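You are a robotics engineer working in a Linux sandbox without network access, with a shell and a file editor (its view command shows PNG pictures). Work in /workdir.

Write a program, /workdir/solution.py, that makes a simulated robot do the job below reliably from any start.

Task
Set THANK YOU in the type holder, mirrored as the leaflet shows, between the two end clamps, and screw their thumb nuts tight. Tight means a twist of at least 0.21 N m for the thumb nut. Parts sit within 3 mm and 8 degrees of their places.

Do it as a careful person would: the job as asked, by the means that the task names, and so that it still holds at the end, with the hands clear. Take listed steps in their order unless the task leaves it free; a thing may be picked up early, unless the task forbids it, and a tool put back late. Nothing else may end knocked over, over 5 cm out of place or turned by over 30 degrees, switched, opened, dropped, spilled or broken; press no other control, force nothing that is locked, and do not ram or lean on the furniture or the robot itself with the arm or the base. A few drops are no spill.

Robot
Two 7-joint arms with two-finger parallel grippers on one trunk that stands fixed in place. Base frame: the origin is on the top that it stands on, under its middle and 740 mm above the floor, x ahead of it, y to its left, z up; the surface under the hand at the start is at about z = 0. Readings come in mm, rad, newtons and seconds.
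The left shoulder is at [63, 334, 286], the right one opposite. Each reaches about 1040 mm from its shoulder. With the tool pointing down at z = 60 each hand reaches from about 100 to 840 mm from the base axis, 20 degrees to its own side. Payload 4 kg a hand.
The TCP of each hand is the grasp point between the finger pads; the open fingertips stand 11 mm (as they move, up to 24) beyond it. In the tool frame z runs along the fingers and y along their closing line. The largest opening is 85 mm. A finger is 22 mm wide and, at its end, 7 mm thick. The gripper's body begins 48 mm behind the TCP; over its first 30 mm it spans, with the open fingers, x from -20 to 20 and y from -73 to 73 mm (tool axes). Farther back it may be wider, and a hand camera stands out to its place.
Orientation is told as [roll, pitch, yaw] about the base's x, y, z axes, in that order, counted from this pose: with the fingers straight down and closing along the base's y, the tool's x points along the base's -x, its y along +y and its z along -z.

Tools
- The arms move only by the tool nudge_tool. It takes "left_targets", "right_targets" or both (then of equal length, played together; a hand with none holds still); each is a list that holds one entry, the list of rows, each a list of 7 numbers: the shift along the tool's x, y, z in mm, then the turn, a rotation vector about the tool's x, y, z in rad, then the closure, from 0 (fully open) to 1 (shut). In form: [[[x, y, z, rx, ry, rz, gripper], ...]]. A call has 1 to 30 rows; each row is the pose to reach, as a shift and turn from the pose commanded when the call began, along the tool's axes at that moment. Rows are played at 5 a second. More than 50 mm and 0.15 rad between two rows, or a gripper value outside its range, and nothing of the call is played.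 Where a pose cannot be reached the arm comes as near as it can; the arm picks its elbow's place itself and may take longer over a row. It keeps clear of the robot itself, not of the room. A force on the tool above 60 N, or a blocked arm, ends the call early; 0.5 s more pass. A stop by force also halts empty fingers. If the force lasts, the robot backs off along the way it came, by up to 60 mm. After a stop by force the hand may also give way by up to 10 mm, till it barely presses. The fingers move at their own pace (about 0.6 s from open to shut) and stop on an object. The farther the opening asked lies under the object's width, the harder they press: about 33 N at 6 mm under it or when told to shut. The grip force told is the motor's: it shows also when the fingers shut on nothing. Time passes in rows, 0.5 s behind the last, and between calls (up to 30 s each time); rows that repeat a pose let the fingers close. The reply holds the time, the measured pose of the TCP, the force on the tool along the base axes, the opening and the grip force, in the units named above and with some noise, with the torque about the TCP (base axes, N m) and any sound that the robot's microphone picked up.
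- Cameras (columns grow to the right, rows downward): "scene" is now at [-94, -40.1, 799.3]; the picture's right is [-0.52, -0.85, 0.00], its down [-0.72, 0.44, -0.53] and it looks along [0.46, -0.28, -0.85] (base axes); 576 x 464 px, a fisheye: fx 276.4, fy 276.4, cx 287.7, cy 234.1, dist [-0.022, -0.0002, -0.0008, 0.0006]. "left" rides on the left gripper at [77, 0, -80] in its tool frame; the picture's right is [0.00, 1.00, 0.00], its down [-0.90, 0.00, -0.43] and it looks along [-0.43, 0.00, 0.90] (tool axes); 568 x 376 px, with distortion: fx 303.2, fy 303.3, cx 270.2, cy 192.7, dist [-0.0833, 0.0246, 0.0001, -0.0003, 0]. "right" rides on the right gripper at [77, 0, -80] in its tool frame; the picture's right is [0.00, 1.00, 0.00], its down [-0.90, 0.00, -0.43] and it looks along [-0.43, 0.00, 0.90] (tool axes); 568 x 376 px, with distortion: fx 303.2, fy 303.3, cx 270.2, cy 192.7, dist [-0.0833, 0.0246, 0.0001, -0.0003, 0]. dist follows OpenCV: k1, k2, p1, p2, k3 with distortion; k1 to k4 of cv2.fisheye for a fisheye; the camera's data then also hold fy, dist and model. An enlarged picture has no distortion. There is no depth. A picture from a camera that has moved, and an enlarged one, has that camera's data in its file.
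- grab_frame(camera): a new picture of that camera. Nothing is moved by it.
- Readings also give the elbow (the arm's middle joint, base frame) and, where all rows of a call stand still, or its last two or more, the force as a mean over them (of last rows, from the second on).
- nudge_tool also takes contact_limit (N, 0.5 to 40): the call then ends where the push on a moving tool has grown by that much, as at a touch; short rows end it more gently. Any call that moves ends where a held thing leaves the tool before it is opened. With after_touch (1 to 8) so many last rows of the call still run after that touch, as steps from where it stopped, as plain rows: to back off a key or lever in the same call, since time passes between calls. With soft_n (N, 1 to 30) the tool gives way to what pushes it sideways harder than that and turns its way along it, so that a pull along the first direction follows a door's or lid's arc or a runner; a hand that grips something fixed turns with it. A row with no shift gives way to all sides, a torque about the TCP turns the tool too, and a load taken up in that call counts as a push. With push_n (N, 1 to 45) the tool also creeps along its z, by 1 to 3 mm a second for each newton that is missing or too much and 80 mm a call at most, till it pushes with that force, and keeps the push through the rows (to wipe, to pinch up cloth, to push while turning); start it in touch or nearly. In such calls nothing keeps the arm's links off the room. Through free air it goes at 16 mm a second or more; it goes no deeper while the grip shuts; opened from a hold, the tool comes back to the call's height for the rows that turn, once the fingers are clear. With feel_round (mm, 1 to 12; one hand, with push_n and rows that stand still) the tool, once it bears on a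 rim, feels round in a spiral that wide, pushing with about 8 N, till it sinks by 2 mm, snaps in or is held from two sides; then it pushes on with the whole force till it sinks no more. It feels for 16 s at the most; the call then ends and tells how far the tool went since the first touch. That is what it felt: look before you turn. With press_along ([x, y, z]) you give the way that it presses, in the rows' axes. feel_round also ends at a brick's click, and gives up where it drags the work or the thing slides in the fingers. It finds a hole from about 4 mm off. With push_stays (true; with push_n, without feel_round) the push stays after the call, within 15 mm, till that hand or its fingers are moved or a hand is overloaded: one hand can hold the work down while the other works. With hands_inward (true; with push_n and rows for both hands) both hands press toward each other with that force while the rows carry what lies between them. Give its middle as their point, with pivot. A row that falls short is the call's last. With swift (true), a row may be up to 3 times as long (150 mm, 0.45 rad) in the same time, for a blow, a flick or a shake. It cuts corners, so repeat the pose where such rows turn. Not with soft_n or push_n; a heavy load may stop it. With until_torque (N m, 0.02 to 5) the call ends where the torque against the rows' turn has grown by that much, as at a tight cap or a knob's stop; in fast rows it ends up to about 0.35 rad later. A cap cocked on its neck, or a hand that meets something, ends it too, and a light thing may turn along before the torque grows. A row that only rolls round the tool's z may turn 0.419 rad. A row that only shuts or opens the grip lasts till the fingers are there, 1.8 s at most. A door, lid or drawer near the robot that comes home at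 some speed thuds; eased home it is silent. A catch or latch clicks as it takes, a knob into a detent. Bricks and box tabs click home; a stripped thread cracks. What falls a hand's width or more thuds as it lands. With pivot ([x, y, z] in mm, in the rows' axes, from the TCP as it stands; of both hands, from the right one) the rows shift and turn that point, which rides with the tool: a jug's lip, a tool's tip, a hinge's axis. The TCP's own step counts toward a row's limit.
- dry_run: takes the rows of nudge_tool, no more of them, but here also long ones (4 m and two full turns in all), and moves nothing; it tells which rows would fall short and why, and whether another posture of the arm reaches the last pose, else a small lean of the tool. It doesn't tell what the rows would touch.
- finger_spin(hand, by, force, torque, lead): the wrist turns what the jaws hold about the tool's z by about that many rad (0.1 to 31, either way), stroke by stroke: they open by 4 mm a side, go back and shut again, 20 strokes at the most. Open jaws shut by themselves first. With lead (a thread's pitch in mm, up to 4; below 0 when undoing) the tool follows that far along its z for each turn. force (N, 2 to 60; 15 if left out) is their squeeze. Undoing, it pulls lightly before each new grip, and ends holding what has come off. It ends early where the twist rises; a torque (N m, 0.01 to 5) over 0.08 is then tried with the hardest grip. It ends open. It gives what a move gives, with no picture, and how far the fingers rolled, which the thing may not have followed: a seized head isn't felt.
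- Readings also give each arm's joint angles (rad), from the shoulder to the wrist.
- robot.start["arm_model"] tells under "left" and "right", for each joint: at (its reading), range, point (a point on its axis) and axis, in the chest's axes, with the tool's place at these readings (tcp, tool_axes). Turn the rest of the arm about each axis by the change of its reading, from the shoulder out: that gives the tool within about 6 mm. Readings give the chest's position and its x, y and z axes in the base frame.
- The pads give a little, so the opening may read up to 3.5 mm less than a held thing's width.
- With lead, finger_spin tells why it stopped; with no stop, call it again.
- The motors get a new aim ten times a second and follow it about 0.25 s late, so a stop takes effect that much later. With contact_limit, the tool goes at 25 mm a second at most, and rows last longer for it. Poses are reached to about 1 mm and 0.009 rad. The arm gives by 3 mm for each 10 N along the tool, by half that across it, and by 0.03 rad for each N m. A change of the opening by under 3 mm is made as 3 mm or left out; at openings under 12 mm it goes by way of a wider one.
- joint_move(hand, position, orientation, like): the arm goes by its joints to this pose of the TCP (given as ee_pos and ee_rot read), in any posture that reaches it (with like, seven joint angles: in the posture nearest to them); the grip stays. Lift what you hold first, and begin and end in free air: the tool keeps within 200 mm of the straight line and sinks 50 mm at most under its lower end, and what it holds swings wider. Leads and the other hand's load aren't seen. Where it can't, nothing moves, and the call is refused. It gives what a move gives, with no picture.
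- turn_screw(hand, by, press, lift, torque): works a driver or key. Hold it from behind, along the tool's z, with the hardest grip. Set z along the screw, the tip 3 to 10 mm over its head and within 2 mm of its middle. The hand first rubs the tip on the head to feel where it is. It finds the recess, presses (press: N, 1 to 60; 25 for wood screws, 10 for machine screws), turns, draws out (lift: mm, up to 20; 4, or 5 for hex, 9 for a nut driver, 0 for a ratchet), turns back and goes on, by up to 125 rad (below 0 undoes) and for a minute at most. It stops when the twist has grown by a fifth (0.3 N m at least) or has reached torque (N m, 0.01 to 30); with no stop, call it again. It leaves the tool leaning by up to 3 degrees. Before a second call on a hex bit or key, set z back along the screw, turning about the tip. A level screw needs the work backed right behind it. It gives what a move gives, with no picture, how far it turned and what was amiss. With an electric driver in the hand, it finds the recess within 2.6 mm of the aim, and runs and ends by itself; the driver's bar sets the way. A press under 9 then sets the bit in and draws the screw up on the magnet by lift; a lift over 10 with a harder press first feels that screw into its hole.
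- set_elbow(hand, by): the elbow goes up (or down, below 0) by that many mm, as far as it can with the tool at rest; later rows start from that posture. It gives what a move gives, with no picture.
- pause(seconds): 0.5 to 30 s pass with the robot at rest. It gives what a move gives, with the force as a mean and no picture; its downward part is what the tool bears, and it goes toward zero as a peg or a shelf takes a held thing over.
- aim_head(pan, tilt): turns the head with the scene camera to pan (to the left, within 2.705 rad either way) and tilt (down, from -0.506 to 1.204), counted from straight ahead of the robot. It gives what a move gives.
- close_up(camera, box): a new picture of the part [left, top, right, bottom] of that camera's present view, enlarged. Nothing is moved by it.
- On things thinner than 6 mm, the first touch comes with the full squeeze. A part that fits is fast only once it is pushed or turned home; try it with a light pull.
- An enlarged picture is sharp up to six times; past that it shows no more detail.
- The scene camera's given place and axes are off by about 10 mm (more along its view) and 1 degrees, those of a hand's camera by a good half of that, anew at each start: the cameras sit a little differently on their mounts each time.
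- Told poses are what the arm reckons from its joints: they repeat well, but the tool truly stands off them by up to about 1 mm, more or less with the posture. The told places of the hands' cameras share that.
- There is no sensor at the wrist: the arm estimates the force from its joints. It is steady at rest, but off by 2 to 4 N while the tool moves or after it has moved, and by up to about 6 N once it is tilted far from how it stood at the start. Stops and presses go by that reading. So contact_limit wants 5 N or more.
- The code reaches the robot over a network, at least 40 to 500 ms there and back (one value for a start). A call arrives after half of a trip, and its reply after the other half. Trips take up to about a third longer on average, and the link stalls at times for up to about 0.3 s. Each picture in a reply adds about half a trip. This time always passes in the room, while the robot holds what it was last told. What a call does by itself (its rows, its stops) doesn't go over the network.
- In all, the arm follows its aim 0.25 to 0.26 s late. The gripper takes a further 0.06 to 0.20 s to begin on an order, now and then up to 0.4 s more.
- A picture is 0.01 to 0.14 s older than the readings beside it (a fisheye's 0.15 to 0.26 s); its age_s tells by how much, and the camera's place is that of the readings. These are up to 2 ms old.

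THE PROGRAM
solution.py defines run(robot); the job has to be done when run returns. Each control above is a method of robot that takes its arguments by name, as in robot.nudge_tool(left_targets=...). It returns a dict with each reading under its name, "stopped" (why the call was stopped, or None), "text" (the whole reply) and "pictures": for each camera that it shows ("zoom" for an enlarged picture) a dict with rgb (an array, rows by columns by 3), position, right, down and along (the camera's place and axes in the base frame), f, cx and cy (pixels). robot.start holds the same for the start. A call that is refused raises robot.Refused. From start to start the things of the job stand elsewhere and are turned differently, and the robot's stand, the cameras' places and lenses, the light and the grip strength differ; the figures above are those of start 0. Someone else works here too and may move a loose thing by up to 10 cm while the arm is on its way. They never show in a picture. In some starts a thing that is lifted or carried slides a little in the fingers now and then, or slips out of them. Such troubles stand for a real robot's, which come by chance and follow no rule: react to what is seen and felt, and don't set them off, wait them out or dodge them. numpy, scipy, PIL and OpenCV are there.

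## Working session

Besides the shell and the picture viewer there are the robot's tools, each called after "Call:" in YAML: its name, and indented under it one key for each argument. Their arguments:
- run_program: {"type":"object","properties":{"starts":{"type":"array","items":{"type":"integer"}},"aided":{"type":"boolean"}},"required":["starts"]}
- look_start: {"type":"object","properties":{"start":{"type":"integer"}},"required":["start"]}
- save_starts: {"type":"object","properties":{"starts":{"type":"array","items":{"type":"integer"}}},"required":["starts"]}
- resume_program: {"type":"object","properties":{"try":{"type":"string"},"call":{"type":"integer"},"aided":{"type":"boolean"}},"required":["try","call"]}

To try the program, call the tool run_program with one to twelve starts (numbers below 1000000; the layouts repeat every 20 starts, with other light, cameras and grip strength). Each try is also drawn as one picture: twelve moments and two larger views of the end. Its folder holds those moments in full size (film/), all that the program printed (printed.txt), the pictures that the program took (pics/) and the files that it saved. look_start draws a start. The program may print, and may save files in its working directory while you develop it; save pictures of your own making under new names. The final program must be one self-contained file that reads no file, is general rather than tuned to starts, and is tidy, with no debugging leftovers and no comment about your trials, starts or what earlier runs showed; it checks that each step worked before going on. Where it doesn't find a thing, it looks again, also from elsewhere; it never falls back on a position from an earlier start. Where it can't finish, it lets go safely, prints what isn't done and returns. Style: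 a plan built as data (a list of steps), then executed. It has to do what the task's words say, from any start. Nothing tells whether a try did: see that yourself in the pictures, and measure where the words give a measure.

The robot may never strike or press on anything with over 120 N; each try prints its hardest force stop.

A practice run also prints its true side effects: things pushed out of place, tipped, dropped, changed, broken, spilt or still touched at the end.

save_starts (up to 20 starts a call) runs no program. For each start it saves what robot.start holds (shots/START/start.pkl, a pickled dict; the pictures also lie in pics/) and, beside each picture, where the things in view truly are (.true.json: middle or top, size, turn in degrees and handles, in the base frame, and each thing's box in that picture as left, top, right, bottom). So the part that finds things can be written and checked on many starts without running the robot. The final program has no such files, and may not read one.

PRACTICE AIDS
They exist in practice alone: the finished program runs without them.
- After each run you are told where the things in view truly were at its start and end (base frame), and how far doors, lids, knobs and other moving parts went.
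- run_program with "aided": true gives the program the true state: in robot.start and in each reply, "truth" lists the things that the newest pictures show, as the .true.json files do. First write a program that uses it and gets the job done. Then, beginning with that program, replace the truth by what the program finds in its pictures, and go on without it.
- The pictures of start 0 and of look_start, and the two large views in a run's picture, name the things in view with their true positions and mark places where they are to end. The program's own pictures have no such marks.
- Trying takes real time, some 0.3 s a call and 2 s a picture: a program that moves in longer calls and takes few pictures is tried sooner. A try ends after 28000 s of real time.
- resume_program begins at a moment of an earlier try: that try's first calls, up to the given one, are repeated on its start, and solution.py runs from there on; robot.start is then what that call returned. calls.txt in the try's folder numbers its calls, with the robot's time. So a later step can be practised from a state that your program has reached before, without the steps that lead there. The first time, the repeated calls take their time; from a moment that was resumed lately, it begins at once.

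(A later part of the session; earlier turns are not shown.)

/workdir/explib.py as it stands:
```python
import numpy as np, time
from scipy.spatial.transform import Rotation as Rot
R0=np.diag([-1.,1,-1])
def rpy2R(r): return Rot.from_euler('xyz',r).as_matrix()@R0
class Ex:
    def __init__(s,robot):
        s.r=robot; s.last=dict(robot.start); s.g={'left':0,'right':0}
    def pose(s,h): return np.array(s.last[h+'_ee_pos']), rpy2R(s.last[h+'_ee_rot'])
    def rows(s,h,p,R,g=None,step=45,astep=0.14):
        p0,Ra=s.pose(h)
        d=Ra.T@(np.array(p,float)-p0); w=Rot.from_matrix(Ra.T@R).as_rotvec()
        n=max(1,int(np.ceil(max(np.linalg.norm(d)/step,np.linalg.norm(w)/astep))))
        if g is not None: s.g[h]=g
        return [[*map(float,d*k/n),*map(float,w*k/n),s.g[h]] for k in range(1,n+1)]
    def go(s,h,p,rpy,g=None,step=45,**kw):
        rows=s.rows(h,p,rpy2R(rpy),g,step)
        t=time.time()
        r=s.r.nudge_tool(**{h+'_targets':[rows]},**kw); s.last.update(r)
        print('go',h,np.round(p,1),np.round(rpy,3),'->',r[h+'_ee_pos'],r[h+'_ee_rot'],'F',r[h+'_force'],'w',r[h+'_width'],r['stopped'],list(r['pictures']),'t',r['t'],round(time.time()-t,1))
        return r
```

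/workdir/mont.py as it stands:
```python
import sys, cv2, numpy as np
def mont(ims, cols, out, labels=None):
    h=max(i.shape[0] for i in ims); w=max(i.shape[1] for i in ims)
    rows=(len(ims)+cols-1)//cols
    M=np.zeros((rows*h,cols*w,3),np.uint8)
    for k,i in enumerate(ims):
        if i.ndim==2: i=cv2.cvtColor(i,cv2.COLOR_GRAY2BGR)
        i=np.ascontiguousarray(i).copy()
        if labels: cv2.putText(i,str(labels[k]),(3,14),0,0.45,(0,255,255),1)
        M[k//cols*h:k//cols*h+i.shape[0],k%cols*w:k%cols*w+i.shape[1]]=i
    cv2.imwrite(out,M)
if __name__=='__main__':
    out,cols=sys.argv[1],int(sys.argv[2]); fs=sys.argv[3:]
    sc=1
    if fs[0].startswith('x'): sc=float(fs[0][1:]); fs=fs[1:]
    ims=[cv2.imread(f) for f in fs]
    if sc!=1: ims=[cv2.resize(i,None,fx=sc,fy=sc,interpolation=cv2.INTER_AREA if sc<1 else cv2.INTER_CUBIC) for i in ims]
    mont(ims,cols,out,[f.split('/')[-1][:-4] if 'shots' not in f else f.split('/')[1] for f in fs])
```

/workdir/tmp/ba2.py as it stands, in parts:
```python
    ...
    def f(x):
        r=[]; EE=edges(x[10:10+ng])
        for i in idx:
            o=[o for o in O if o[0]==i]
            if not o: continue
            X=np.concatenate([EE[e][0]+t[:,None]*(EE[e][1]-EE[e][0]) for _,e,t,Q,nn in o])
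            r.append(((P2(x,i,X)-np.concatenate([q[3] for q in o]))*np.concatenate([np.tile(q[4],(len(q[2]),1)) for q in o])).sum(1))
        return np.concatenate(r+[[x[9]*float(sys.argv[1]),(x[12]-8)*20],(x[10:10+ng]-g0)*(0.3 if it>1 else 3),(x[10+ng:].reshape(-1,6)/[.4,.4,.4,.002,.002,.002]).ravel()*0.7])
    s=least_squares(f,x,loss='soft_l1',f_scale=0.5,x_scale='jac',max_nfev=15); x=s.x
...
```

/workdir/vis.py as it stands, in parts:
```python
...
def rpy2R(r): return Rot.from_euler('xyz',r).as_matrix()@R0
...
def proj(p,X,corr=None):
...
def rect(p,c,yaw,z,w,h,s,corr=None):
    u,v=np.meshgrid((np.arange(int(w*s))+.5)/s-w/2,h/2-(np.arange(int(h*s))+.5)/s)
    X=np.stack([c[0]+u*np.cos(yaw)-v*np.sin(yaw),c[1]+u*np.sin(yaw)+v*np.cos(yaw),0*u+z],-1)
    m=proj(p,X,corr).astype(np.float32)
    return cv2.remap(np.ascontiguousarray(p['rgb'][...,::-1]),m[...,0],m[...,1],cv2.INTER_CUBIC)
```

View /workdir/tmp/a.png

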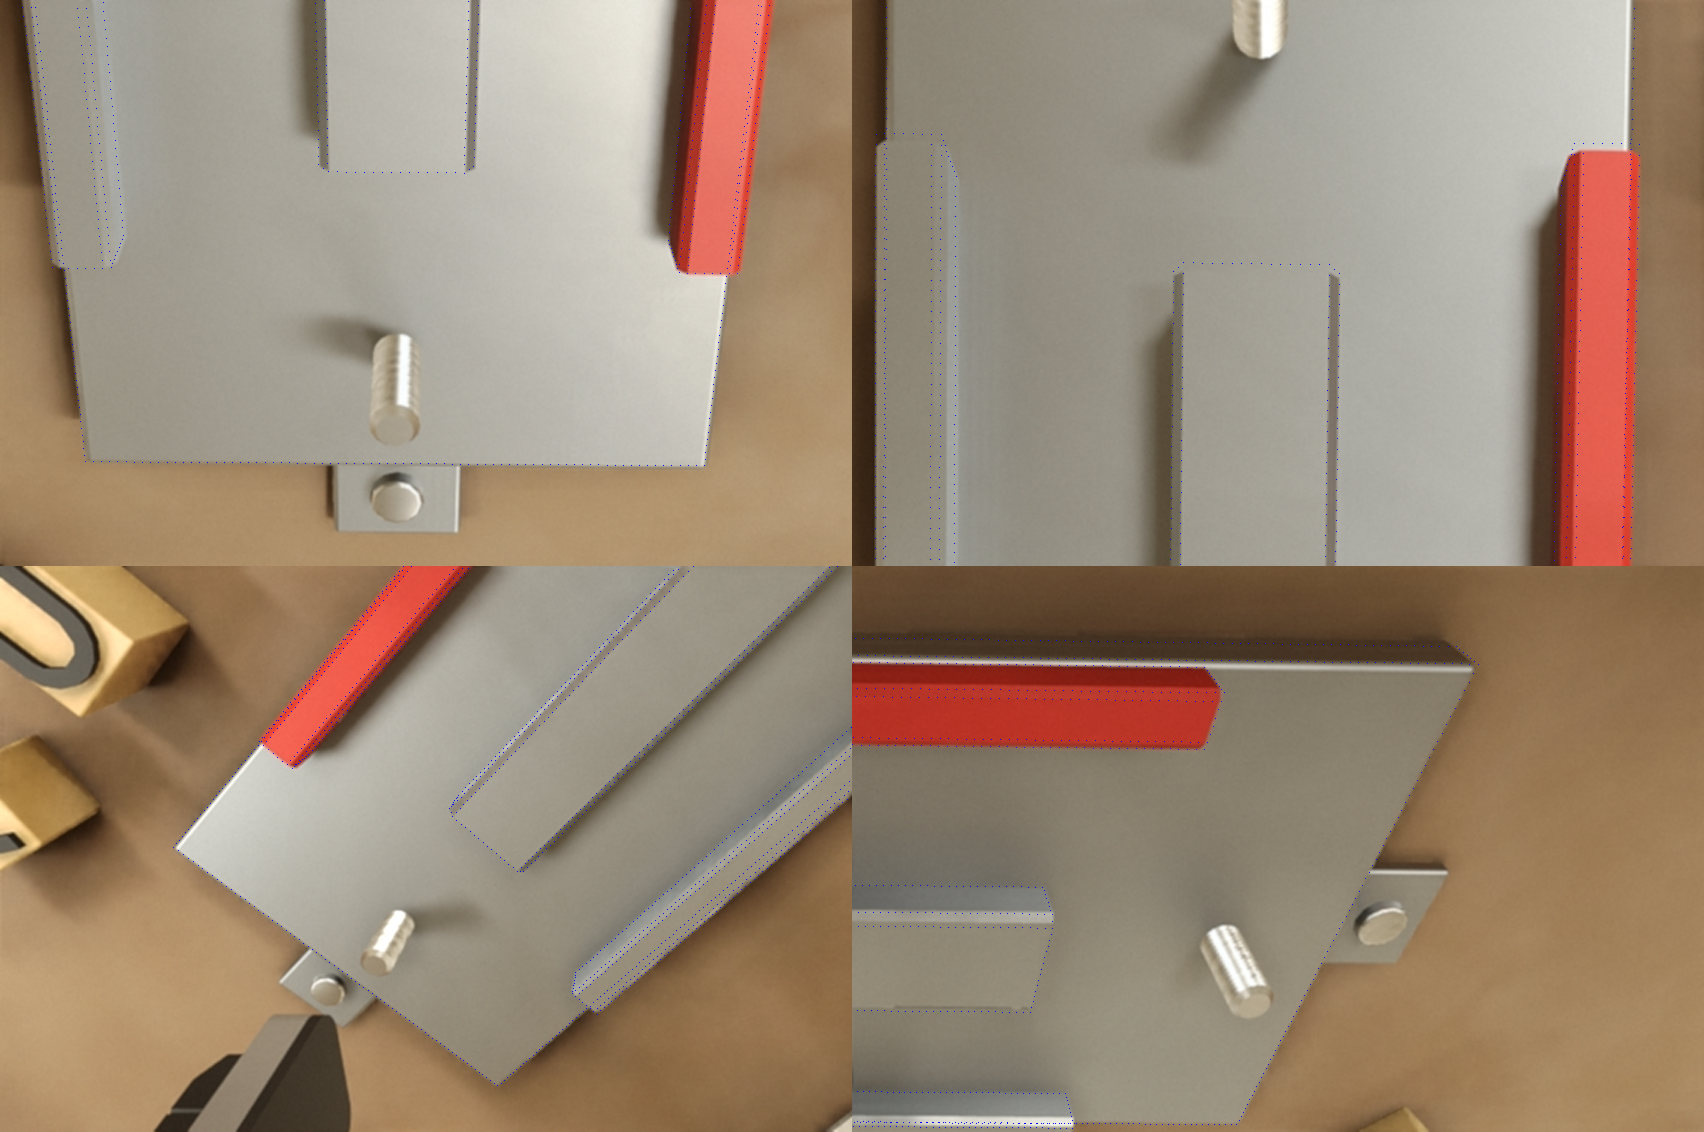

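```bash
cd /workdir; sed -i 's/^G=dict.*/G=dict(L=124.5,W=55.6,zp=8,rl=78,ro=54.5,ri=45.3,zr=20,ch=1.5,cz=2.5,bl=60,bw=12,zb=20,bc=1.5,bz=2.5)/; s/(0.3 if it>1 else 3)/(0.3 if it>1 else np.r_[1,1,1,1,1,1,100,100,100,1,1,100,100,100])/' tmp/ba2.py; python3 tmp/ba2.py 100000 | tail -10
cat explib.py > solution.py; cat >> solution.py <<'EOF'
import pickle
def box_for(e,h,pts,margin=6):
    p,R=e.pose(h)
    c=p+R@np.array([77,0,-80.]); A=np.array([[0,1,0],[-0.9026,0,-0.4306],[-0.4306,0,0.9026]])@R.T
    q=(np.array(pts,float)-c)@A.T; uv=q[:,:2]/q[:,2:]
    r2=(uv**2).sum(1,keepdims=True); uv=uv*(1-0.0833*r2+0.0246*r2*r2)*303.2+[270.2,192.7]
    lo=np.maximum(uv.min(0)-margin,0); hi=np.minimum(uv.max(0)+margin,[568,376])
    return [int(lo[0]),int(lo[1]),int(hi[0]),int(hi[1])]
def run(robot):
    e=Ex(robot); log=[]
    T={}
    for k,p in robot.start['pictures'].items(): pass
    things=[('t',558,-511,-43,29),('y',371,-354,92,29),('nut',400,-523,0,14),('clamp',286,-493,-74,10),('a',231,-298,164,29),('u',222,-238,91,29),('k',170,-256,129,29),('o',146,-52,-169,29),('heart',238,42,96,29),('n',403,22,49,29),('h',414,126,176,29)]
    def shot(h,box,tag):
        r=robot.close_up(camera=h,box=box) if box else robot.grab_frame(camera=h)
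        p=r['pictures'].get('zoom') or r['pictures'][h]
        log.append(dict(tag=tag,h=h,box=box,pic=p,read={k:v for k,v in e.last.items() if k not in('pictures','text')}))
    e.go('left',[500,400,340],[0,0,0])
    for t in things:
        for dx,z in ([(77,75)] if t[0] not in ('nut','clamp') else [(77,90),(-10,60),(40,60)]):
            if t[0] in 'nh': dx=20; z=100
            if t[0] in 'k': dx=120; z=100
            e.go('right',[t[1]+dx,t[2],z],[0,0,0]); r=robot.pause(seconds=0.5); e.last.update(r)
            m=50 if t[0]=='clamp' else 24
            shot('right',box_for(e,'right',[[t[1]+a,t[2]+b,c] for a in(-m,m) for b in(-m,m) for c in(0,t[4])]),t)
    e.go('right',[330,-150,120],[0,0,0])
    for y in (-50,-250):
      for dx,z in [(77,70),(-15,55)]:
        e.go('right',[324+dx,y,z],[0,0,0]); r=robot.pause(seconds=0.5); e.last.update(r)
        shot('right',box_for(e,'right',[[324+a,y+b,c] for a in(-15,15) for b in(-25,25) for c in(8,30)]),('stud',y))
    pickle.dump(log,open('log2.pkl','wb'))
EOF
```

```text
[322.6042, -149.3657, -1.5737, 1.6261, 3.723, -3.1872, 0.0132, 0.0089, -0.01, -0.0] {'L': 124.19, 'W': 55.52, 'zp': 8.0, 'rl': 77.85, 'ro': 54.6, 'ri': 45.86, 'zr': 19.21, 'ch': 0.74, 'cz': 0.01, 'bl': 59.8, 'bw': 11.9, 'zb': 20.24, 'bc': 1.43, 'bz': 1.44} 0.342
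[322.5078, -149.4581, -1.5698, 1.312, 3.758, -3.9221, 0.012, 0.0109, -0.0131, -0.0] {'L': 124.58, 'W': 55.72, 'zp': 8.0, 'rl': 78.16, 'ro': 54.65, 'ri': 45.95, 'zr': 18.99, 'ch': 0.48, 'cz': -0.49, 'bl': 59.98, 'bw': 11.91, 'zb': 20.35, 'bc': 1.42, 'bz': 1.46} 0.334
[[ 0.2  1.   0.5 14.  -2.7 -0.7]
 [-0.4  0.2 -0.3  8.2  5.7  3.2]
 [ 0.5  0.3 -0.2  1.5  3.8  1.9]
 [-0.7 -0.7  0.8 -8.1  6.2  1. ]
 [-0.1 -0.2  0.9 -7.7 -3.3 -1.4]
 [ 0.6 -0.2 -0.1 -1.6  1.3 -1.1]
 [-0.1  0.3 -0.  10.8 -9.8 -4.4]
 [ 0.  -4.2 -1.4 -7.9 -1.7  0.6]]
```

Call:
run_program:
  starts: [1]

```text
start 1: the program ran to its end; ended at 68 s after 59 calls; force stops 0; side effects: none; picture: runs/006_start1/film.png
truly, at the start (base frame, mm): letter t block middle [558.0, -511.0, 14.0], turned -43.0 degrees; letter h block middle [414.0, 126.0, 14.0], turned 176.0 degrees; letter a block middle [231.0, -298.0, 14.0], turned 164.0 degrees; letter n block middle [403.0, 22.0, 14.0], turned 49.0 degrees; letter k block middle [170.0, -256.0, 14.0], turned 129.0 degrees; heart block middle [511.0, 297.0, 14.0], turned 58.0 degrees; letter y block middle [371.0, -354.0, 14.0], turned 92.0 degrees; letter o block middle [146.0, -52.0, 14.0], turned -169.0 degrees; letter u block middle [222.0, -238.0, 14.0], turned 91.0 degrees; heart block middle [238.0, 42.0, 14.0], turned 96.0 degrees; end clamp middle [296.0, 266.0, 5.0], turned 114.0 degrees; end clamp middle [286.0, -493.0, 5.0], turned -74.0 degrees; thumb nut middle [441.0, 216.0, 7.0], turned -88.0 degrees; thumb nut middle [400.0, -523.0, 7.0], turned -26.0 degrees; leaflet middle [560.0, -77.0, 133.0], turned -88.0 degrees
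truly, at the end (base frame, mm): letter h block middle [414.0, 126.0, 14.0], turned 176.0 degrees; letter a block middle [231.0, -298.0, 14.0], turned 164.0 degrees; letter n block middle [403.0, 22.0, 14.0], turned 49.0 degrees; letter k block middle [170.0, -256.0, 14.0], turned 129.0 degrees; heart block middle [511.0, 297.0, 14.0], turned 58.0 degrees; letter y block middle [371.0, -354.0, 14.0], turned 92.0 degrees; letter o block middle [146.0, -52.0, 14.0], turned -169.0 degrees; letter u block middle [222.0, -238.0, 14.0], turned 91.0 degrees; heart block middle [238.0, 42.0, 14.0], turned 96.0 degrees; end clamp middle [296.0, 266.0, 5.0], turned 114.0 degrees; end clamp middle [286.0, -493.0, 5.0], turned -74.0 degrees; thumb nut middle [441.0, 216.0, 7.0], turned -88.0 degrees; thumb nut middle [400.0, -523.0, 7.0], turned -26.0 degrees; leaflet middle [560.0, -77.0, 133.0], turned -88.0 degrees
5.1 None [] t 3.1 3.0
go right [ 635 -511   75] [0 0 0] -> [635.1, -511.3, 74.5] [0.0, 0.003, -0.001] F [-0.8, 0.1, 0.8] w 85.1 None [] t 5.1 2.0
go right [ 448 -354   75] [0 0 0] -> [448.3, -353.6, 74.7] [-0.002, -0.006, -0.002] F [1.0, -1.0, 0.3] w 85.1 None [] t 8.5 2.5
go right [ 477 -523   90] [0 0 0] -> [478.6, -521.8, 90.4] [0.0, 0.0, -0.002] F [-0.7, 0.9, -1.2] w 85.1 None [] t 12.3 2.3
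go right [ 390 -523   60] [0 0 0] -> [389.9, -524.1, 59.5] [0.0, 0.0, 0.0] F [0.8, 1.7, 1.1] w 85.1 None [] t 15.9 2.2
go right [ 440 -523   60] [0 0 0] -> [438.5, -523.2, 60.7] [0.0, 0.0, -0.002] F [2.1, 0.8, 1.1] w 85.1 None [] t 19.3 2.8
go right [ 363 -493   90] [0 0 0] -> [362.6, -492.5, 90.7] [0.0, -0.003, -0.002] F [-0.2, -1.4, -0.1] w 85.1 None [] t 22.2 1.5
go right [ 276 -493   60] [0 0 0] -> [276.8, -493.7, 59.1] [0.0, 0.0, 0.009] F [-1.2, -1.3, 1.1] w 85.1 None [] t 25.9 2.0
go right [ 326 -493   60] [0 0 0] -> [325.2, -493.2, 60.5] [0.0, 0.0, 0.0] F [1.1, -2.3, -0.7] w 85.1 None [] t 29.4 2.3
go right [ 308 -298   75] [0 0 0] -> [308.4, -298.1, 74.7] [-0.005, 0.0, -0.002] F [1.8, -0.4, -0.5] w 85.1 None [] t 32.7 2.1
go right [ 299 -238   75] [0 0 0] -> [298.8, -238.2, 74.6] [0.0, 0.0, -0.003] F [1.8, -1.8, -1.7] w 85.1 None [] t 35.5 1.7
go right [ 290 -256  100] [0 0 0] -> [290.2, -255.9, 100.4] [-0.004, 0.005, -0.002] F [0.8, 0.8, -0.3] w 85.1 None [] t 38.1 1.4
go right [223 -52  75] [0 0 0] -> [222.4, -51.5, 74.8] [0.0, -0.005, 0.002] F [-0.6, -0.1, -1.0] w 85.1 None [] t 41.6 2.5
go right [315  42  75] [0 0 0] -> [315.6, 41.1, 75.5] [-0.002, 0.0, 0.0] F [-1.0, 0.3, -0.8] w 85.1 None [] t 44.7 1.8
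go right [423  22 100] [0 0 0] -> [422.6, 21.7, 99.6] [0.002, 0.005, 0.002] F [-0.6, -1.0, 0.7] w 85.1 None [] t 47.5 1.7
go right [434 126 100] [0 0 0] -> [427.2, 60.7, 99.4] [0.002, 0.0, 0.0] F [0.8, 0.4, -1.0] w 85.1 None [] t 50.9 2.1
go right [ 330 -150  120] [0 0 0] -> [329.8, -149.2, 121.0] [0.005, -0.002, 0.002] F [2.2, -0.2, -0.3] w 85.1 None [] t 54.3 2.2
go right [401 -50  70] [0 0 0] -> [401.2, -51.6, 68.3] [-0.009, 0.005, 0.0] F [1.0, 0.3, 0.4] w 85.1 None [] t 55.8 2.6
go right [309 -50  55] [0 0 0] -> [308.5, -50.7, 54.9] [-0.004, -0.004, 0.002] F [1.6, -0.2, 1.4] w 85.1 None [] t 58.6 1.9
go right [ 401 -250   70] [0 0 0] -> [401.5, -249.4, 70.1] [0.002, -0.005, 0.002] F [1.1, 0.1, -1.1] w 85.1 None [] t 62.6 2.8
go right [ 309 -250   55] [0 0 0] -> [308.5, -250.0, 54.9] [-0.004, 0.002, -0.004] F [2.4, 0.2, -0.4] w 85.1 None [] t 66.3 2.4
```

```bash
cd /workdir; cat explib.py > solution.py; cat >> solution.py <<'EOF'
def run(robot):
    e=Ex(robot)
    def dry(h,ps,yaw=0):
        p0,Ra=e.pose(h); rows=[]
        for p in ps:
            R=rpy2R([0,0,yaw]); rows.append([*map(float,Ra.T@(np.array(p,float)-p0)),*map(float,Rot.from_matrix(Ra.T@R).as_rotvec()),0])
        print(h,ps,yaw,robot.dry_run(**{h+'_targets':[rows]})['text'])
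    e.go('left',[400,600,340],[0,0,0])
    e.go('right',[350,-150,150],[0,0,0])
    for x in (150,300,450): dry('right',[[x,0,100],[x,200,100]])
    r=e.go('right',[350,150,150],[0,0,0]); print(r['text'])
    r=e.go('right',[350,300,150],[0,0,0]); print(r['right_joint angles'])
    r=e.go('right',[200,300,150],[0,0,0]); print(r['right_joint angles'])
    try:
        r=robot.joint_move(hand='right',position=[350,200,150],orientation=[0,0,0]); e.last.update(r); print(r['text'])
    except robot.Refused as x: print('refused',x)
    e.go('right',[350,-500,250],[0,0,0])
    e.go('left',[350,100,250],[0,0,0])
    for x in (150,300,450): dry('left',[[x,0,100],[x,-200,100]])
    r=e.go('left',[350,-250,150],[0,0,0]); print(r['left_joint angles'])
EOF
python3 - <<'EOF'
from vis import *
L=pickle.load(open('runs/006_start1/log2.pkl','rb'))
x=np.load('tmp/ba0.npy')
ims=[]
for l in L:
    t=l['tag']
    if t[0] in('stud','clamp','h'): continue
    ims.append(rect(l['pic'],t[1:3],np.radians(t[3]),t[4],36,42,7.5,x[8:]))
mont(ims,6,'tmp/a.png')
EOF
```

```text
(no output)
```

Call:
run_program:
  starts: [1]

```text
start 1: the program ran to its end; ended at 42 s after 15 calls; force stops 0; side effects: none; picture: runs/007_start1/film.png
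truly, at the start (base frame, mm): letter t block middle [558.0, -511.0, 14.0], turned -43.0 degrees; letter h block middle [414.0, 126.0, 14.0], turned 176.0 degrees; letter a block middle [231.0, -298.0, 14.0], turned 164.0 degrees; letter n block middle [403.0, 22.0, 14.0], turned 49.0 degrees; letter k block middle [170.0, -256.0, 14.0], turned 129.0 degrees; heart block middle [511.0, 297.0, 14.0], turned 58.0 degrees; letter y block middle [371.0, -354.0, 14.0], turned 92.0 degrees; letter o block middle [146.0, -52.0, 14.0], turned -169.0 degrees; letter u block middle [222.0, -238.0, 14.0], turned 91.0 degrees; heart block middle [238.0, 42.0, 14.0], turned 96.0 degrees; end clamp middle [296.0, 266.0, 5.0], turned 114.0 degrees; end clamp middle [286.0, -493.0, 5.0], turned -74.0 degrees; thumb nut middle [441.0, 216.0, 7.0], turned -88.0 degrees; thumb nut middle [400.0, -523.0, 7.0], turned -26.0 degrees; leaflet middle [560.0, -77.0, 133.0], turned -88.0 degrees
truly, at the end (base frame, mm): letter t block middle [558.0, -511.0, 14.0], turned -43.0 degrees; letter h block middle [414.0, 126.0, 14.0], turned 176.0 degrees; letter a block middle [231.0, -298.0, 14.0], turned 164.0 degrees; letter n block middle [403.0, 22.0, 14.0], turned 49.0 degrees; letter k block middle [170.0, -256.0, 14.0], turned 129.0 degrees; heart block middle [511.0, 297.0, 14.0], turned 58.0 degrees; letter y block middle [371.0, -354.0, 14.0], turned 92.0 degrees; letter o block middle [146.0, -52.0, 14.0], turned -169.0 degrees; letter u block middle [222.0, -238.0, 14.0], turned 91.0 degrees; heart block middle [238.0, 42.0, 14.0], turned 96.0 degrees; end clamp middle [296.0, 266.0, 5.0], turned 114.0 degrees; end clamp middle [286.0, -493.0, 5.0], turned -74.0 degrees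; thumb nut middle [441.0, 216.0, 7.0], turned -88.0 degrees; thumb nut middle [400.0, -523.0, 7.0], turned -26.0 degrees; leaflet middle [560.0, -77.0, 133.0], turned -88.0 degrees
.5, -0.2]
left_wrist_torque: [0.08, -0.13, 0.03]
left_width: 85.1
left_gripper_force: 0.2
left_joint angles: [-1.419, 0.812, -1.674, 1.377, 0.831, 1.778, 3.063]
left_elbow: [94.1, 629.0, 580.2]
right_ee_pos: [350.0, 69.8, 150.6]
right_ee_rot: [0.005, 0.002, 0.008]
right_force: [-0.1, -1.4, 0.2]
right_wrist_torque: [0.17, -0.11, 0.07]
right_width: 85.1
right_gripper_force: 0.0
right_joint angles: [1.585, 1.473, 2.054, 1.606, -1.447, 2.049, -3.058]
right_elbow: [69.0, 89.2, 322.0]
right hand out of reach, approached as far as the arm can: row 6 (row 6: joint 6, 7 at its end (1 is at the shoulder); short by 38.0 mm and 0.0 rad)
right joints allow a turn about the tool's z of: [0.0, -6.283]
chest position: [0.0, 0.0, 285.8]
chest axes: [[1.0, 0.0, 0.0], [0.0, 1.0, 0.0], [0.0, 0.0, 1.0]]
head pan, tilt: [-0.037, 0.836]
go right [350 300 150] [0 0 0] -> [349.0, 71.5, 151.2] [0.005, 0.002, 0.008] F [-0.2, -0.2, 0.8] w 85.1 None [] t 10.1 1.0
[1.587, 1.47, 2.053, 1.604, -1.447, 2.049, -3.063]
go right [200 300 150] [0 0 0] -> [347.0, 73.5, 150.8] [0.005, 0.001, 0.018] F [-0.2, 0.0, 0.5] w 85.1 None [] t 11.0 1.0
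[1.592, 1.471, 2.053, 1.602, -1.447, 2.049, -3.061]
t: 28.1
left_ee_pos: [399.1, 600.5, 339.7]
left_ee_rot: [0.0, -0.002, -0.002]
left_force: [-0.7, -1.4, -0.2]
left_wrist_torque: [0.06, -0.14, 0.03]
left_width: 85.1
left_gripper_force: 0.1
left_joint angles: [-1.419, 0.812, -1.674, 1.377, 0.831, 1.777, 3.063]
left_elbow: [94.1, 629.0, 580.2]
right_ee_pos: [350.1, 200.2, 149.9]
right_ee_rot: [-0.005, 0.0, -0.003]
right_force: [-0.7, -2.3, 0.8]
right_wrist_torque: [0.29, -0.13, -0.11]
right_width: 85.1
right_gripper_force: 0.1
right_joint angles: [1.503, 1.004, 1.065, 1.122, -0.836, 1.436, 2.555]
right_elbow: [93.0, 27.0, 507.2]
chest position: [0.0, 0.0, 285.8]
chest axes: [[1.0, 0.0, 0.0], [0.0, 1.0, 0.0], [0.0, 0.0, 1.0]]
head pan, tilt: [-0.037, 0.836]
go right [ 350 -500  250] [0 0 0] -> [352.4, -499.7, 246.7] [0.003, 0.0, 0.002] F [1.4, 1.2, -0.3] w 85.1 None [] t 34.9 8.3
go left [350 100 250] [0 0 0] -> [351.6, 100.0, 251.1] [-0.002, 0.002, 0.0] F [0.6, -2.4, -3.2] w 85.1 None [] t 38.7 5.0
left [[150, 0, 100], [150, -200, 100]] 0 every row is in reach
left [[300, 0, 100], [300, -200, 100]] 0 every row is in reach
left [[450, 0, 100], [450, -200, 100]] 0 every row is in reach
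go left [ 350 -250  150] [0 0 0] -> [351.1, -249.6, 149.0] [0.005, 0.002, 0.003] F [0.3, 1.0, -3.0] w 85.1 None [] t 41.9 2.7
[0.838, 1.089, -0.873, 0.815, 0.75, 1.478, 1.705]
```

View /workdir/tmp/a.png

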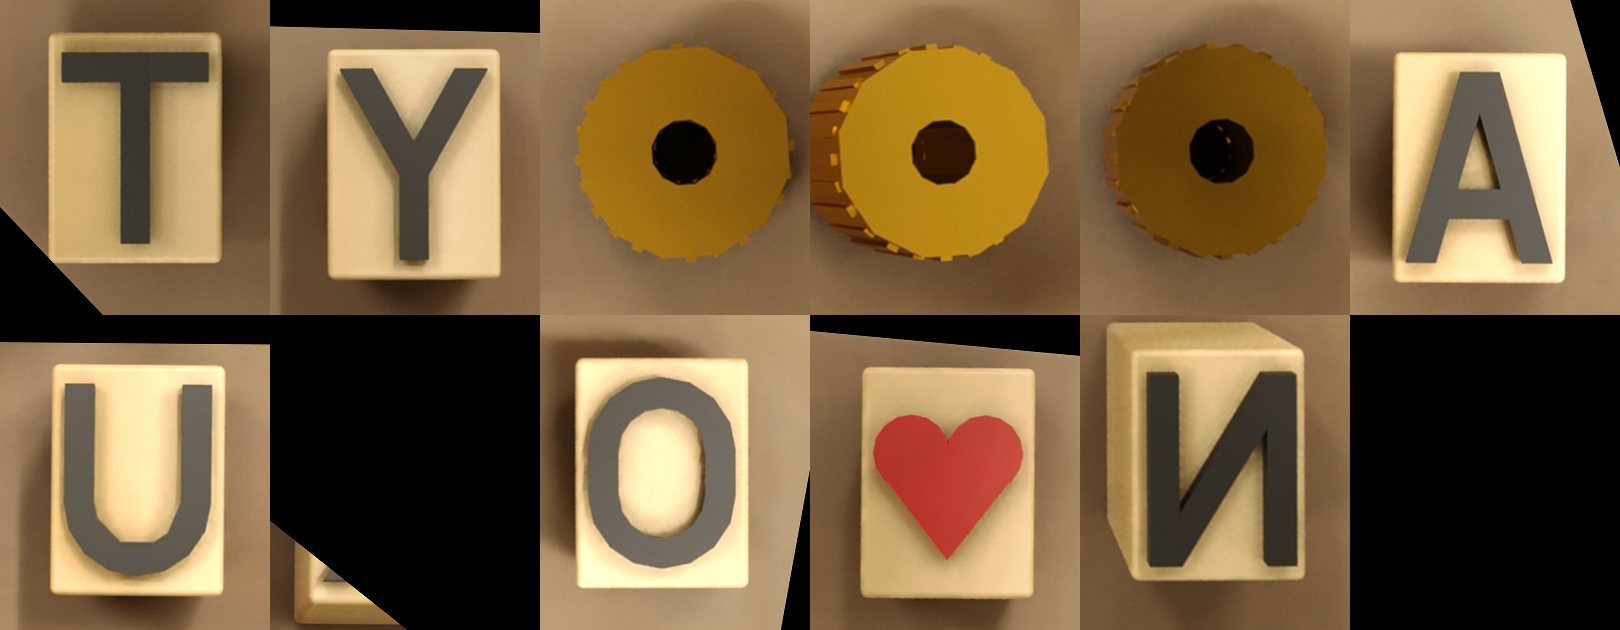

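```bash
cd /workdir
python3 - <<'EOF'
from vis import *
L=pickle.load(open('runs/006_start1/log2.pkl','rb'))
x=np.load('tmp/ba0.npy')
ims=[]
for l in L:
    t=l['tag']
    if t[0]=='clamp': ims.append(rect(l['pic'],t[1:3],np.radians(t[3]),t[4],70,100,6,x[8:]))
mont(ims,3,'tmp/a.png')
mont([l['pic']['rgb'][...,::-1] for l in L if l['tag'][0]=='stud'][:2],2,'tmp/b.png')
a=cv2.imread('tmp/a.png');b=cv2.imread('tmp/b.png')
M=np.zeros((a.shape[0]+b.shape[0],max(a.shape[1],b.shape[1]),3),np.uint8);M[:600,:a.shape[1]]=a;M[600:,:b.shape[1]]=b;cv2.imwrite('tmp/a.png',M)
print([l['pic']['f'] for l in L if l['tag'][0]=='stud'])
EOF
```

```text
[1057.4, 1230.9, 1057.4, 1230.9]
```

View /workdir/tmp/a.png

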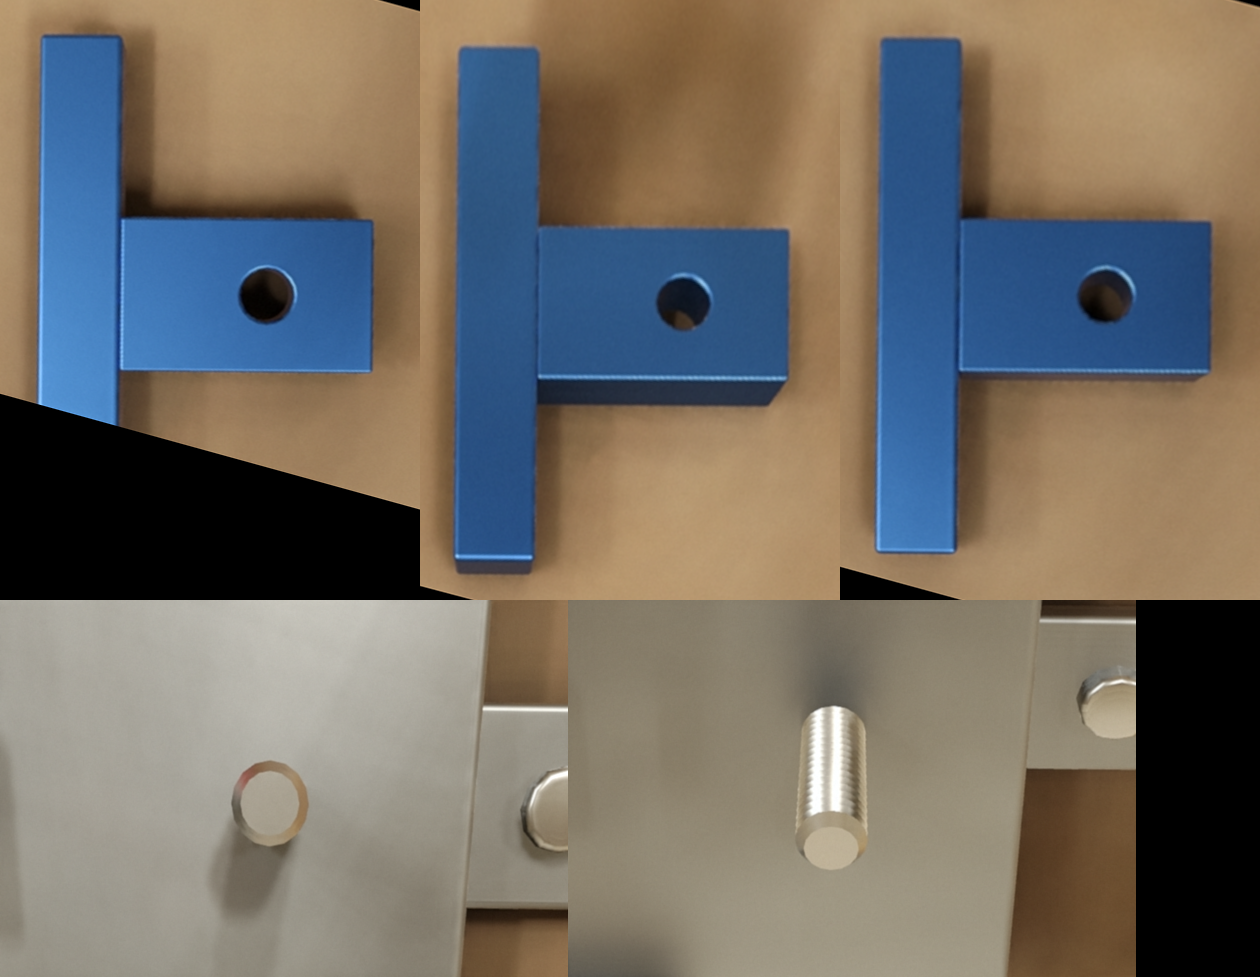

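```bash
cd /workdir; cat explib.py > solution.py; cat >> solution.py <<'EOF'
import pickle
def run(robot):
    e=Ex(robot); log=[]
    def shot(h,box,tag):
        r=robot.close_up(camera=h,box=box) if box else robot.grab_frame(camera=h)
        p=r['pictures'].get('zoom') or r['pictures'][h]
        log.append(dict(tag=tag,h=h,box=box,pic=p,read={k:v for k,v in e.last.items() if k not in('pictures','text')}))
    e.go('right',[400,-450,330],[0,0,0])
    for p,rpy in [([400,-77,300],[0,0,0]),([400,30,230],[0,-0.3,-0.3]),([400,-180,230],[0,-0.3,0.4]),([380,-77,200],[0,-0.6,0]),([470,-77,330],[0,0.2,0.2]),([420,-77,280],[0,-0.1,1.2]),([420,-77,280],[0,-0.1,-1.0]),([400,-77,240],[0.3,-0.2,0]),([400,-77,240],[-0.3,-0.2,0])]:
        e.go('left',p,rpy); r=robot.pause(seconds=0.7); e.last.update(r); print(r['left_joint angles'])
        shot('left',None,'full'); shot('left',[40,20,520,340],'z1'); shot('left',[160,120,400,280],'z2')
    pickle.dump(log,open('log3.pkl','wb'))
EOF
```

```text
(no output)
```

Call:
run_program:
  starts: [1]

```text
start 1: the program ran to its end; ended at 44 s after 46 calls; force stops 0; side effects: none; picture: runs/008_start1/film.png
truly, at the start (base frame, mm): letter t block middle [558.0, -511.0, 14.0], turned -43.0 degrees; letter h block middle [414.0, 126.0, 14.0], turned 176.0 degrees; letter a block middle [231.0, -298.0, 14.0], turned 164.0 degrees; letter n block middle [403.0, 22.0, 14.0], turned 49.0 degrees; letter k block middle [170.0, -256.0, 14.0], turned 129.0 degrees; heart block middle [511.0, 297.0, 14.0], turned 58.0 degrees; letter y block middle [371.0, -354.0, 14.0], turned 92.0 degrees; letter o block middle [146.0, -52.0, 14.0], turned -169.0 degrees; letter u block middle [222.0, -238.0, 14.0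], turned 91.0 degrees; heart block middle [238.0, 42.0, 14.0], turned 96.0 degrees; end clamp middle [296.0, 266.0, 5.0], turned 114.0 degrees; end clamp middle [286.0, -493.0, 5.0], turned -74.0 degrees; thumb nut middle [441.0, 216.0, 7.0], turned -88.0 degrees; thumb nut middle [400.0, -523.0, 7.0], turned -26.0 degrees; leaflet middle [560.0, -77.0, 133.0], turned -88.0 degrees
truly, at the end (base frame, mm): letter t block middle [558.0, -511.0, 14.0], turned -43.0 degrees; letter h block middle [414.0, 126.0, 14.0], turned 176.0 degrees; letter a block middle [231.0, -298.0, 14.0], turned 164.0 degrees; letter n block middle [403.0, 22.0, 14.0], turned 49.0 degrees; letter k block middle [170.0, -256.0, 14.0], turned 129.0 degrees; heart block middle [511.0, 297.0, 14.0], turned 58.0 degrees; letter y block middle [371.0, -354.0, 14.0], turned 92.0 degrees; letter o block middle [146.0, -52.0, 14.0], turned -169.0 degrees; letter u block middle [222.0, -238.0, 14.0], turned 91.0 degrees; heart block middle [238.0, 42.0, 14.0], turned 96.0 degrees; end clamp middle [296.0, 266.0, 5.0], turned 114.0 degrees; end clamp middle [286.0, -493.0, 5.0], turned -74.0 degrees; thumb nut middle [441.0, 216.0, 7.0], turned -88.0 degrees; thumb nut middle [400.0, -523.0, 7.0], turned -26.0 degrees; leaflet middle [560.0, -77.0, 133.0], turned -88.0 degrees
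go right [ 400 -450  330] [0 0 0] -> [399.6, -450.3, 330.0] [0.0, -0.005, 0.0] F [1.6, 1.7, -0.1] w 85.1 None [] t 1.3 1.5
go left [400 -77 300] [0 0 0] -> [399.2, -77.6, 300.0] [0.0, 0.0, -0.001] F [0.9, 0.9, -2.6] w 85.1 None [] t 3.1 1.9
[0.658, 0.581, -0.414, 1.131, 0.222, 1.471, 2.112]
go left [400  30 230] [ 0.  -0.3 -0.3] -> [399.9, 31.2, 230.8] [-0.002, -0.3, -0.297] F [0.4, -0.2, 0.7] w 85.1 None [] t 7.1 1.6
[0.468, 0.288, -0.443, 1.866, 0.4, 0.799, 2.309]
go left [ 400 -180  230] [ 0.  -0.3  0.4] -> [400.9, -180.4, 230.6] [-0.004, -0.305, 0.398] F [0.5, -0.3, -1.9] w 85.1 None [] t 11.9 2.5
[1.121, 0.775, -0.024, 0.993, 0.328, 1.372, 1.541]
go left [380 -77 200] [ 0.  -0.6  0. ] -> [379.6, -77.3, 199.1] [0.0, -0.599, 0.005] F [-0.1, 0.5, -1.5] w 85.1 None [] t 16.6 2.2
[1.269, 0.478, 0.059, 1.799, 0.778, 0.806, 1.381]
go left [470 -77 330] [0.  0.2 0.2] -> [470.4, -78.2, 330.2] [-0.002, 0.204, 0.195] F [-0.1, -0.2, -1.8] w 85.1 None [] t 21.3 2.9
[0.628, 0.833, -0.255, 0.555, 0.016, 1.88, 2.138]
go left [420 -77 280] [ 0.  -0.1  1.2] -> [420.2, -75.9, 280.5] [-0.002, -0.107, 1.208] F [-0.7, 0.2, -1.7] w 85.1 None [] t 26.0 2.6
[0.897, 0.627, 0.002, 1.068, 0.091, 1.501, 1.033]
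go left [420 -77 280] [ 0.  -0.1 -1. ] -> [419.7, -77.2, 280.4] [-0.002, -0.099, -1.007] F [0.0, 0.6, -2.9] w 85.1 None [] t 32.3 4.9
[0.499, 0.583, -0.609, 1.253, 0.332, 1.302, 3.061]
go left [400 -77 240] [ 0.3 -0.2  0. ] -> [399.9, -76.8, 239.5] [0.298, -0.203, 0.004] F [0.8, -0.1, -3.1] w 85.1 None [] t 36.9 1.9
[0.934, 0.707, -0.244, 1.134, 0.459, 1.525, 1.904]
go left [400 -77 240] [-0.3 -0.2  0. ] -> [400.2, -77.2, 240.6] [-0.297, -0.204, -0.002] F [-0.4, -0.9, -2.0] w 85.1 None [] t 41.0 1.7
[0.52, 0.398, -0.45, 1.7, 0.213, 0.73, 2.133]
```

```bash
cd /workdir; cat > tmp/ba3.py <<'EOF'
import sys; sys.path.insert(0,'/workdir')
from vis import *
from scipy.optimize import least_squares
L=pickle.load(open('runs/008_start1/log3.pkl','rb'))
kind=sys.argv[1]
V=[l['pic'] for l in L if l['tag']==kind]
if kind=='full':
    pass
def plane(x):
    R=Rot.from_euler('z',x[1]).as_matrix()@Rot.from_euler('y',-x[2]).as_matrix()
    return np.array([x[0],-77,0.]),R[:,1]*-1,R[:,0]
def P(p,X,c):
    q=dict(p); k=p['f']/303.2
    q['cx']=p['cx']+c[7]*k; q['cy']=p['cy']+c[8]*k
    uv=proj(q,X,c[:7]); d=(uv-[q['cx'],q['cy']]); r2=(d**2).sum(-1,keepdims=True)/p['f']**2
    return uv+d*c[9]*r2+d*[0,c[10]]
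def unpack(x,i):
    c=x[3:14].copy(); c[:6]+=x[14+6*i:20+6*i]; return c
def R(x,i,s=1.5):
    o,a,b=plane(x); u,v=np.meshgrid(np.arange(-215*s,215*s)/s,np.arange(0,300*s)/s)
    m=P(V[i],o+u[...,None]*a+v[...,None]*b,unpack(x,i)).astype(np.float32)
    g=cv2.cvtColor(V[i]['rgb'],cv2.COLOR_RGB2GRAY); ok=(g*0+255)
    return cv2.remap(g,m[...,0],m[...,1],cv2.INTER_CUBIC),cv2.remap(ok,m[...,0],m[...,1],cv2.INTER_NEAREST)
x=np.r_[464,np.radians(2),np.radians(63),np.zeros(11+6*len(V))]
for it,rad in enumerate([30,12,4,3]):
    I=[R(x,i) for i in range(len(V))]; M=[]
    for i in range(len(V)):
        pts=cv2.goodFeaturesToTrack(I[i][0],60,0.1,18,mask=cv2.erode(I[i][1],np.ones((50,50),np.uint8)))
        for j in range(i+1,len(V)):
            for u,v in pts[:,0].astype(int):
                h=14
                if min(u,v)<h+rad or u>644-h-rad or v>449-h-rad or I[j][1][v-h-rad:v+h+rad+1,u-h-rad:u+h+rad+1].min()==0: continue
                c=cv2.matchTemplate(I[j][0][v-h-rad:v+h+rad+1,u-h-rad:u+h+rad+1],I[i][0][v-h:v+h+1,u-h:u+h+1],cv2.TM_CCOEFF_NORMED)
                a,b=np.unravel_index(c.argmax(),c.shape)
                if c.max()<0.92 or min(a,b)==0 or max(a,b)==2*rad: continue
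                dv=a-rad+(c[a+1,b]-c[a-1,b])/2/(2*c[a,b]-c[a+1,b]-c[a-1,b]); du=b-rad+(c[a,b+1]-c[a,b-1])/2/(2*c[a,b]-c[a,b+1]-c[a,b-1])
                M.append((i,j,u/1.5-215,v/1.5,(u+du)/1.5-215,(v+dv)/1.5))
    M=np.array(M); o,a,b=plane(x)
    ii=M[:,0].astype(int); jj=M[:,1].astype(int)
    A=np.zeros((len(M),2)); B=A.copy()
    for i in range(len(V)):
        A[ii==i]=P(V[i],o+M[ii==i,2:3]*a+M[ii==i,3:4]*b,unpack(x,i)); B[jj==i]=P(V[i],o+M[jj==i,4:5]*a+M[jj==i,5:6]*b,unpack(x,i))
    def back(x,i,px,uv):
        o,a,b=plane(x); c=unpack(x,i); uv=uv.copy()
        F=lambda uv:P(V[i],o+uv[:,:1]*a+uv[:,1:]*b,c)
        for _ in range(3):
            f0=F(uv); J=np.stack([F(uv+[1,0])-f0,F(uv+[0,1])-f0],-1); uv+=np.linalg.solve(J,(px-f0)[...,None])[...,0]
        return uv
    def f(x):
        r=np.zeros((len(M),2))
        for i in range(len(V)):
            if (ii==i).any(): r[ii==i]+=back(x,i,A[ii==i],M[ii==i,2:4])
            if (jj==i).any(): r[jj==i]-=back(x,i,B[jj==i],M[jj==i,4:6])
        return np.r_[r.ravel(),(x[14:].reshape(-1,6)/[.3,.3,.3,.0007,.0007,.0007]).ravel()*0.3,x[3:14]/[10,10,10,.02,.02,.02,.03,8,8,.03,.01]*0.3]
    s=least_squares(f,x,loss='soft_l1',f_scale=0.3,x_scale='jac',max_nfev=10); x=s.x
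    print(len(M),x[:14].round(4).tolist(),np.median(abs(s.fun)).round(3))
print((x[14:].reshape(-1,6)*[1,1,1,1e3,1e3,1e3]).round(1))
mont([R(x,i,1)[0][::-1] for i in (0,1,3,5)],4,'tmp/a.png')
EOF
time python3 tmp/ba3.py z1; python3 tmp/ba3.py full | sed -n 4p;  python3 tmp/ba3.py z2 | sed -n 4p
```

```text
928 [462.7482, 0.0331, 1.056, -0.7652, 0.5221, 2.4915, -0.0026, -0.0018, -0.0006, 0.005, 0.6084, -0.6675, -0.0029, -0.0053] 0.106
1139 [460.2967, 0.0366, 1.0465, -3.9427, 1.5313, 8.1654, -0.0071, -0.0006, -0.0053, 0.0002, -0.2315, -0.0965, 0.0001, 0.0012] 0.026
1299 [460.3554, 0.0367, 1.0465, -3.9964, 1.4762, 8.1615, -0.0072, -0.0005, -0.0053, 0.0, -0.2569, -0.1027, -0.0, 0.0012] 0.019
1302 [460.3597, 0.0366, 1.0465, -4.0033, 1.4576, 8.1862, -0.0072, -0.0006, -0.0052, -0.0001, -0.2856, -0.1189, -0.0, 0.0013] 0.019
[[-0.1  0.  -0.1 -0.1 -0.2  0.1]
 [ 0.3  0.1  0.  -0.   0.1 -0.2]
 [ 0.1  0.  -0.2 -0.   0.1 -0. ]
 [-0.1 -0.  -0.1 -0.1  0.1  0.2]
 [-0.1 -0.1  0.1  0.1 -0.3  0.3]
 [-0.   0.   0.1 -0.  -0.  -0. ]
 [ 0.1 -0.1  0.   0.1  0.2 -0.1]
 [-0.  -0.1  0.   0.2  0.2  0.1]
 [-0.   0.2  0.1 -0.1 -0.  -0.2]]
1275 [460.4482, 0.0364, 1.047, -3.9376, 1.3126, 8.2581, -0.0062, 0.0003, -0.0051, 0.0001, -0.0703, -0.8181, 0.0001, 0.0001] 0.034
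908 [460.356, 0.0367, 1.0468, -4.0207, 1.489, 8.1089, -0.0073, -0.0004, -0.0053, 0.0001, -0.0906, -0.0235, -0.0002, 0.0011] 0.009
real	0m28.807s
user	0m30.481s
sys	0m0.544s
```

```bash
cd /workdir
cat explib.py > solution.py; cat >> solution.py <<'EOF'
import pickle
def box_for(e,h,pts,margin=14):
    p,R=e.pose(h)
    c=p+R@np.array([77,0,-80.]); A=np.array([[0,1,0],[-0.9026,0,-0.4306],[-0.4306,0,0.9026]])@R.T
    q=(np.array(pts,float)-c)@A.T; uv=q[:,:2]/q[:,2:]
    r2=(uv**2).sum(1,keepdims=True); uv=uv*(1-0.0833*r2+0.0246*r2*r2)*303.2+[270.2,192.7]
    lo=np.maximum(uv.min(0)-margin,0); hi=np.minimum(uv.max(0)+margin,[568,376])
    return [int(lo[0]),int(lo[1]),int(hi[0]),int(hi[1])]
def run(robot):
    e=Ex(robot); log=[]
    def shot(h,box,tag):
        r=robot.close_up(camera=h,box=box) if box else robot.grab_frame(camera=h)
        p=r['pictures'].get('zoom') or r['pictures'][h]
        log.append(dict(tag=tag,h=h,box=box,pic=p,read={k:v for k,v in e.last.items() if k not in('pictures','text')}))
    def go(*a,**k):
        e.go(*a,**k); r=robot.pause(seconds=0.7); e.last.update(r)
    go('left',[430,150,345],[0,0,0])
    for t in [('h',414,126,176,29),('clamp',296,266,114,10),('nut',441,216,0,14)]:
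        for dx,z in [(60,90),(-10,60)]:
            go('left',[t[1]+dx,t[2]+(40 if t[0]=='h' else 0),z],[0,0,0]); m=45 if t[0]=='clamp' else 20
            shot('left',box_for(e,'left',[[t[1]+a,t[2]+b,c] for a in(-m,m) for b in(-m,m) for c in(0,t[4])]),t)
    e.go('left',[400,400,330],[0,0,0])
    e.go('right',[400,-400,300],[0,0,0.5])
    for p,rpy in [([400,-77,300],[0,0,0.6]),([400,30,230],[0,-0.3,0.4]),([400,-180,230],[0,-0.3,0.4]),([380,-77,200],[0,-0.6,0.5]),([470,-77,330],[0,0.2,0.6]),([420,-77,280],[0,-0.1,1.3]),([420,-177,280],[0,-0.1,0]),([400,-77,240],[0.3,-0.2,0.6]),([400,-77,240],[-0.3,-0.2,0.6])]:
        go('right',p,rpy); shot('right',[40,20,520,340],'z1')
    t=('k',170,-256,129,29)
    for p,rpy in [([220,-160,80],[0,0,1.2]),([240,-130,100],[0,0.3,1.1])]:
        go('right',p,rpy); shot('right',box_for(e,'right',[[t[1]+a,t[2]+b,c] for a in(-20,20) for b in(-20,20) for c in(0,t[4])]),t)
    # end-on views of the rails
    e.go('right',[324,-150,120],[0,0,1.57])
    for x in (274,324,374):
        go('right',[x,-290,70],[0,-0.5,1.57]); shot('right',box_for(e,'right',[[x+a,-222+b,c] for a in(-10,10) for b in(-14,14) for c in(0,22)]),('end',x))
    pickle.dump(log,open('log4.pkl','wb'))
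EOF
```

```text
(no output)
```

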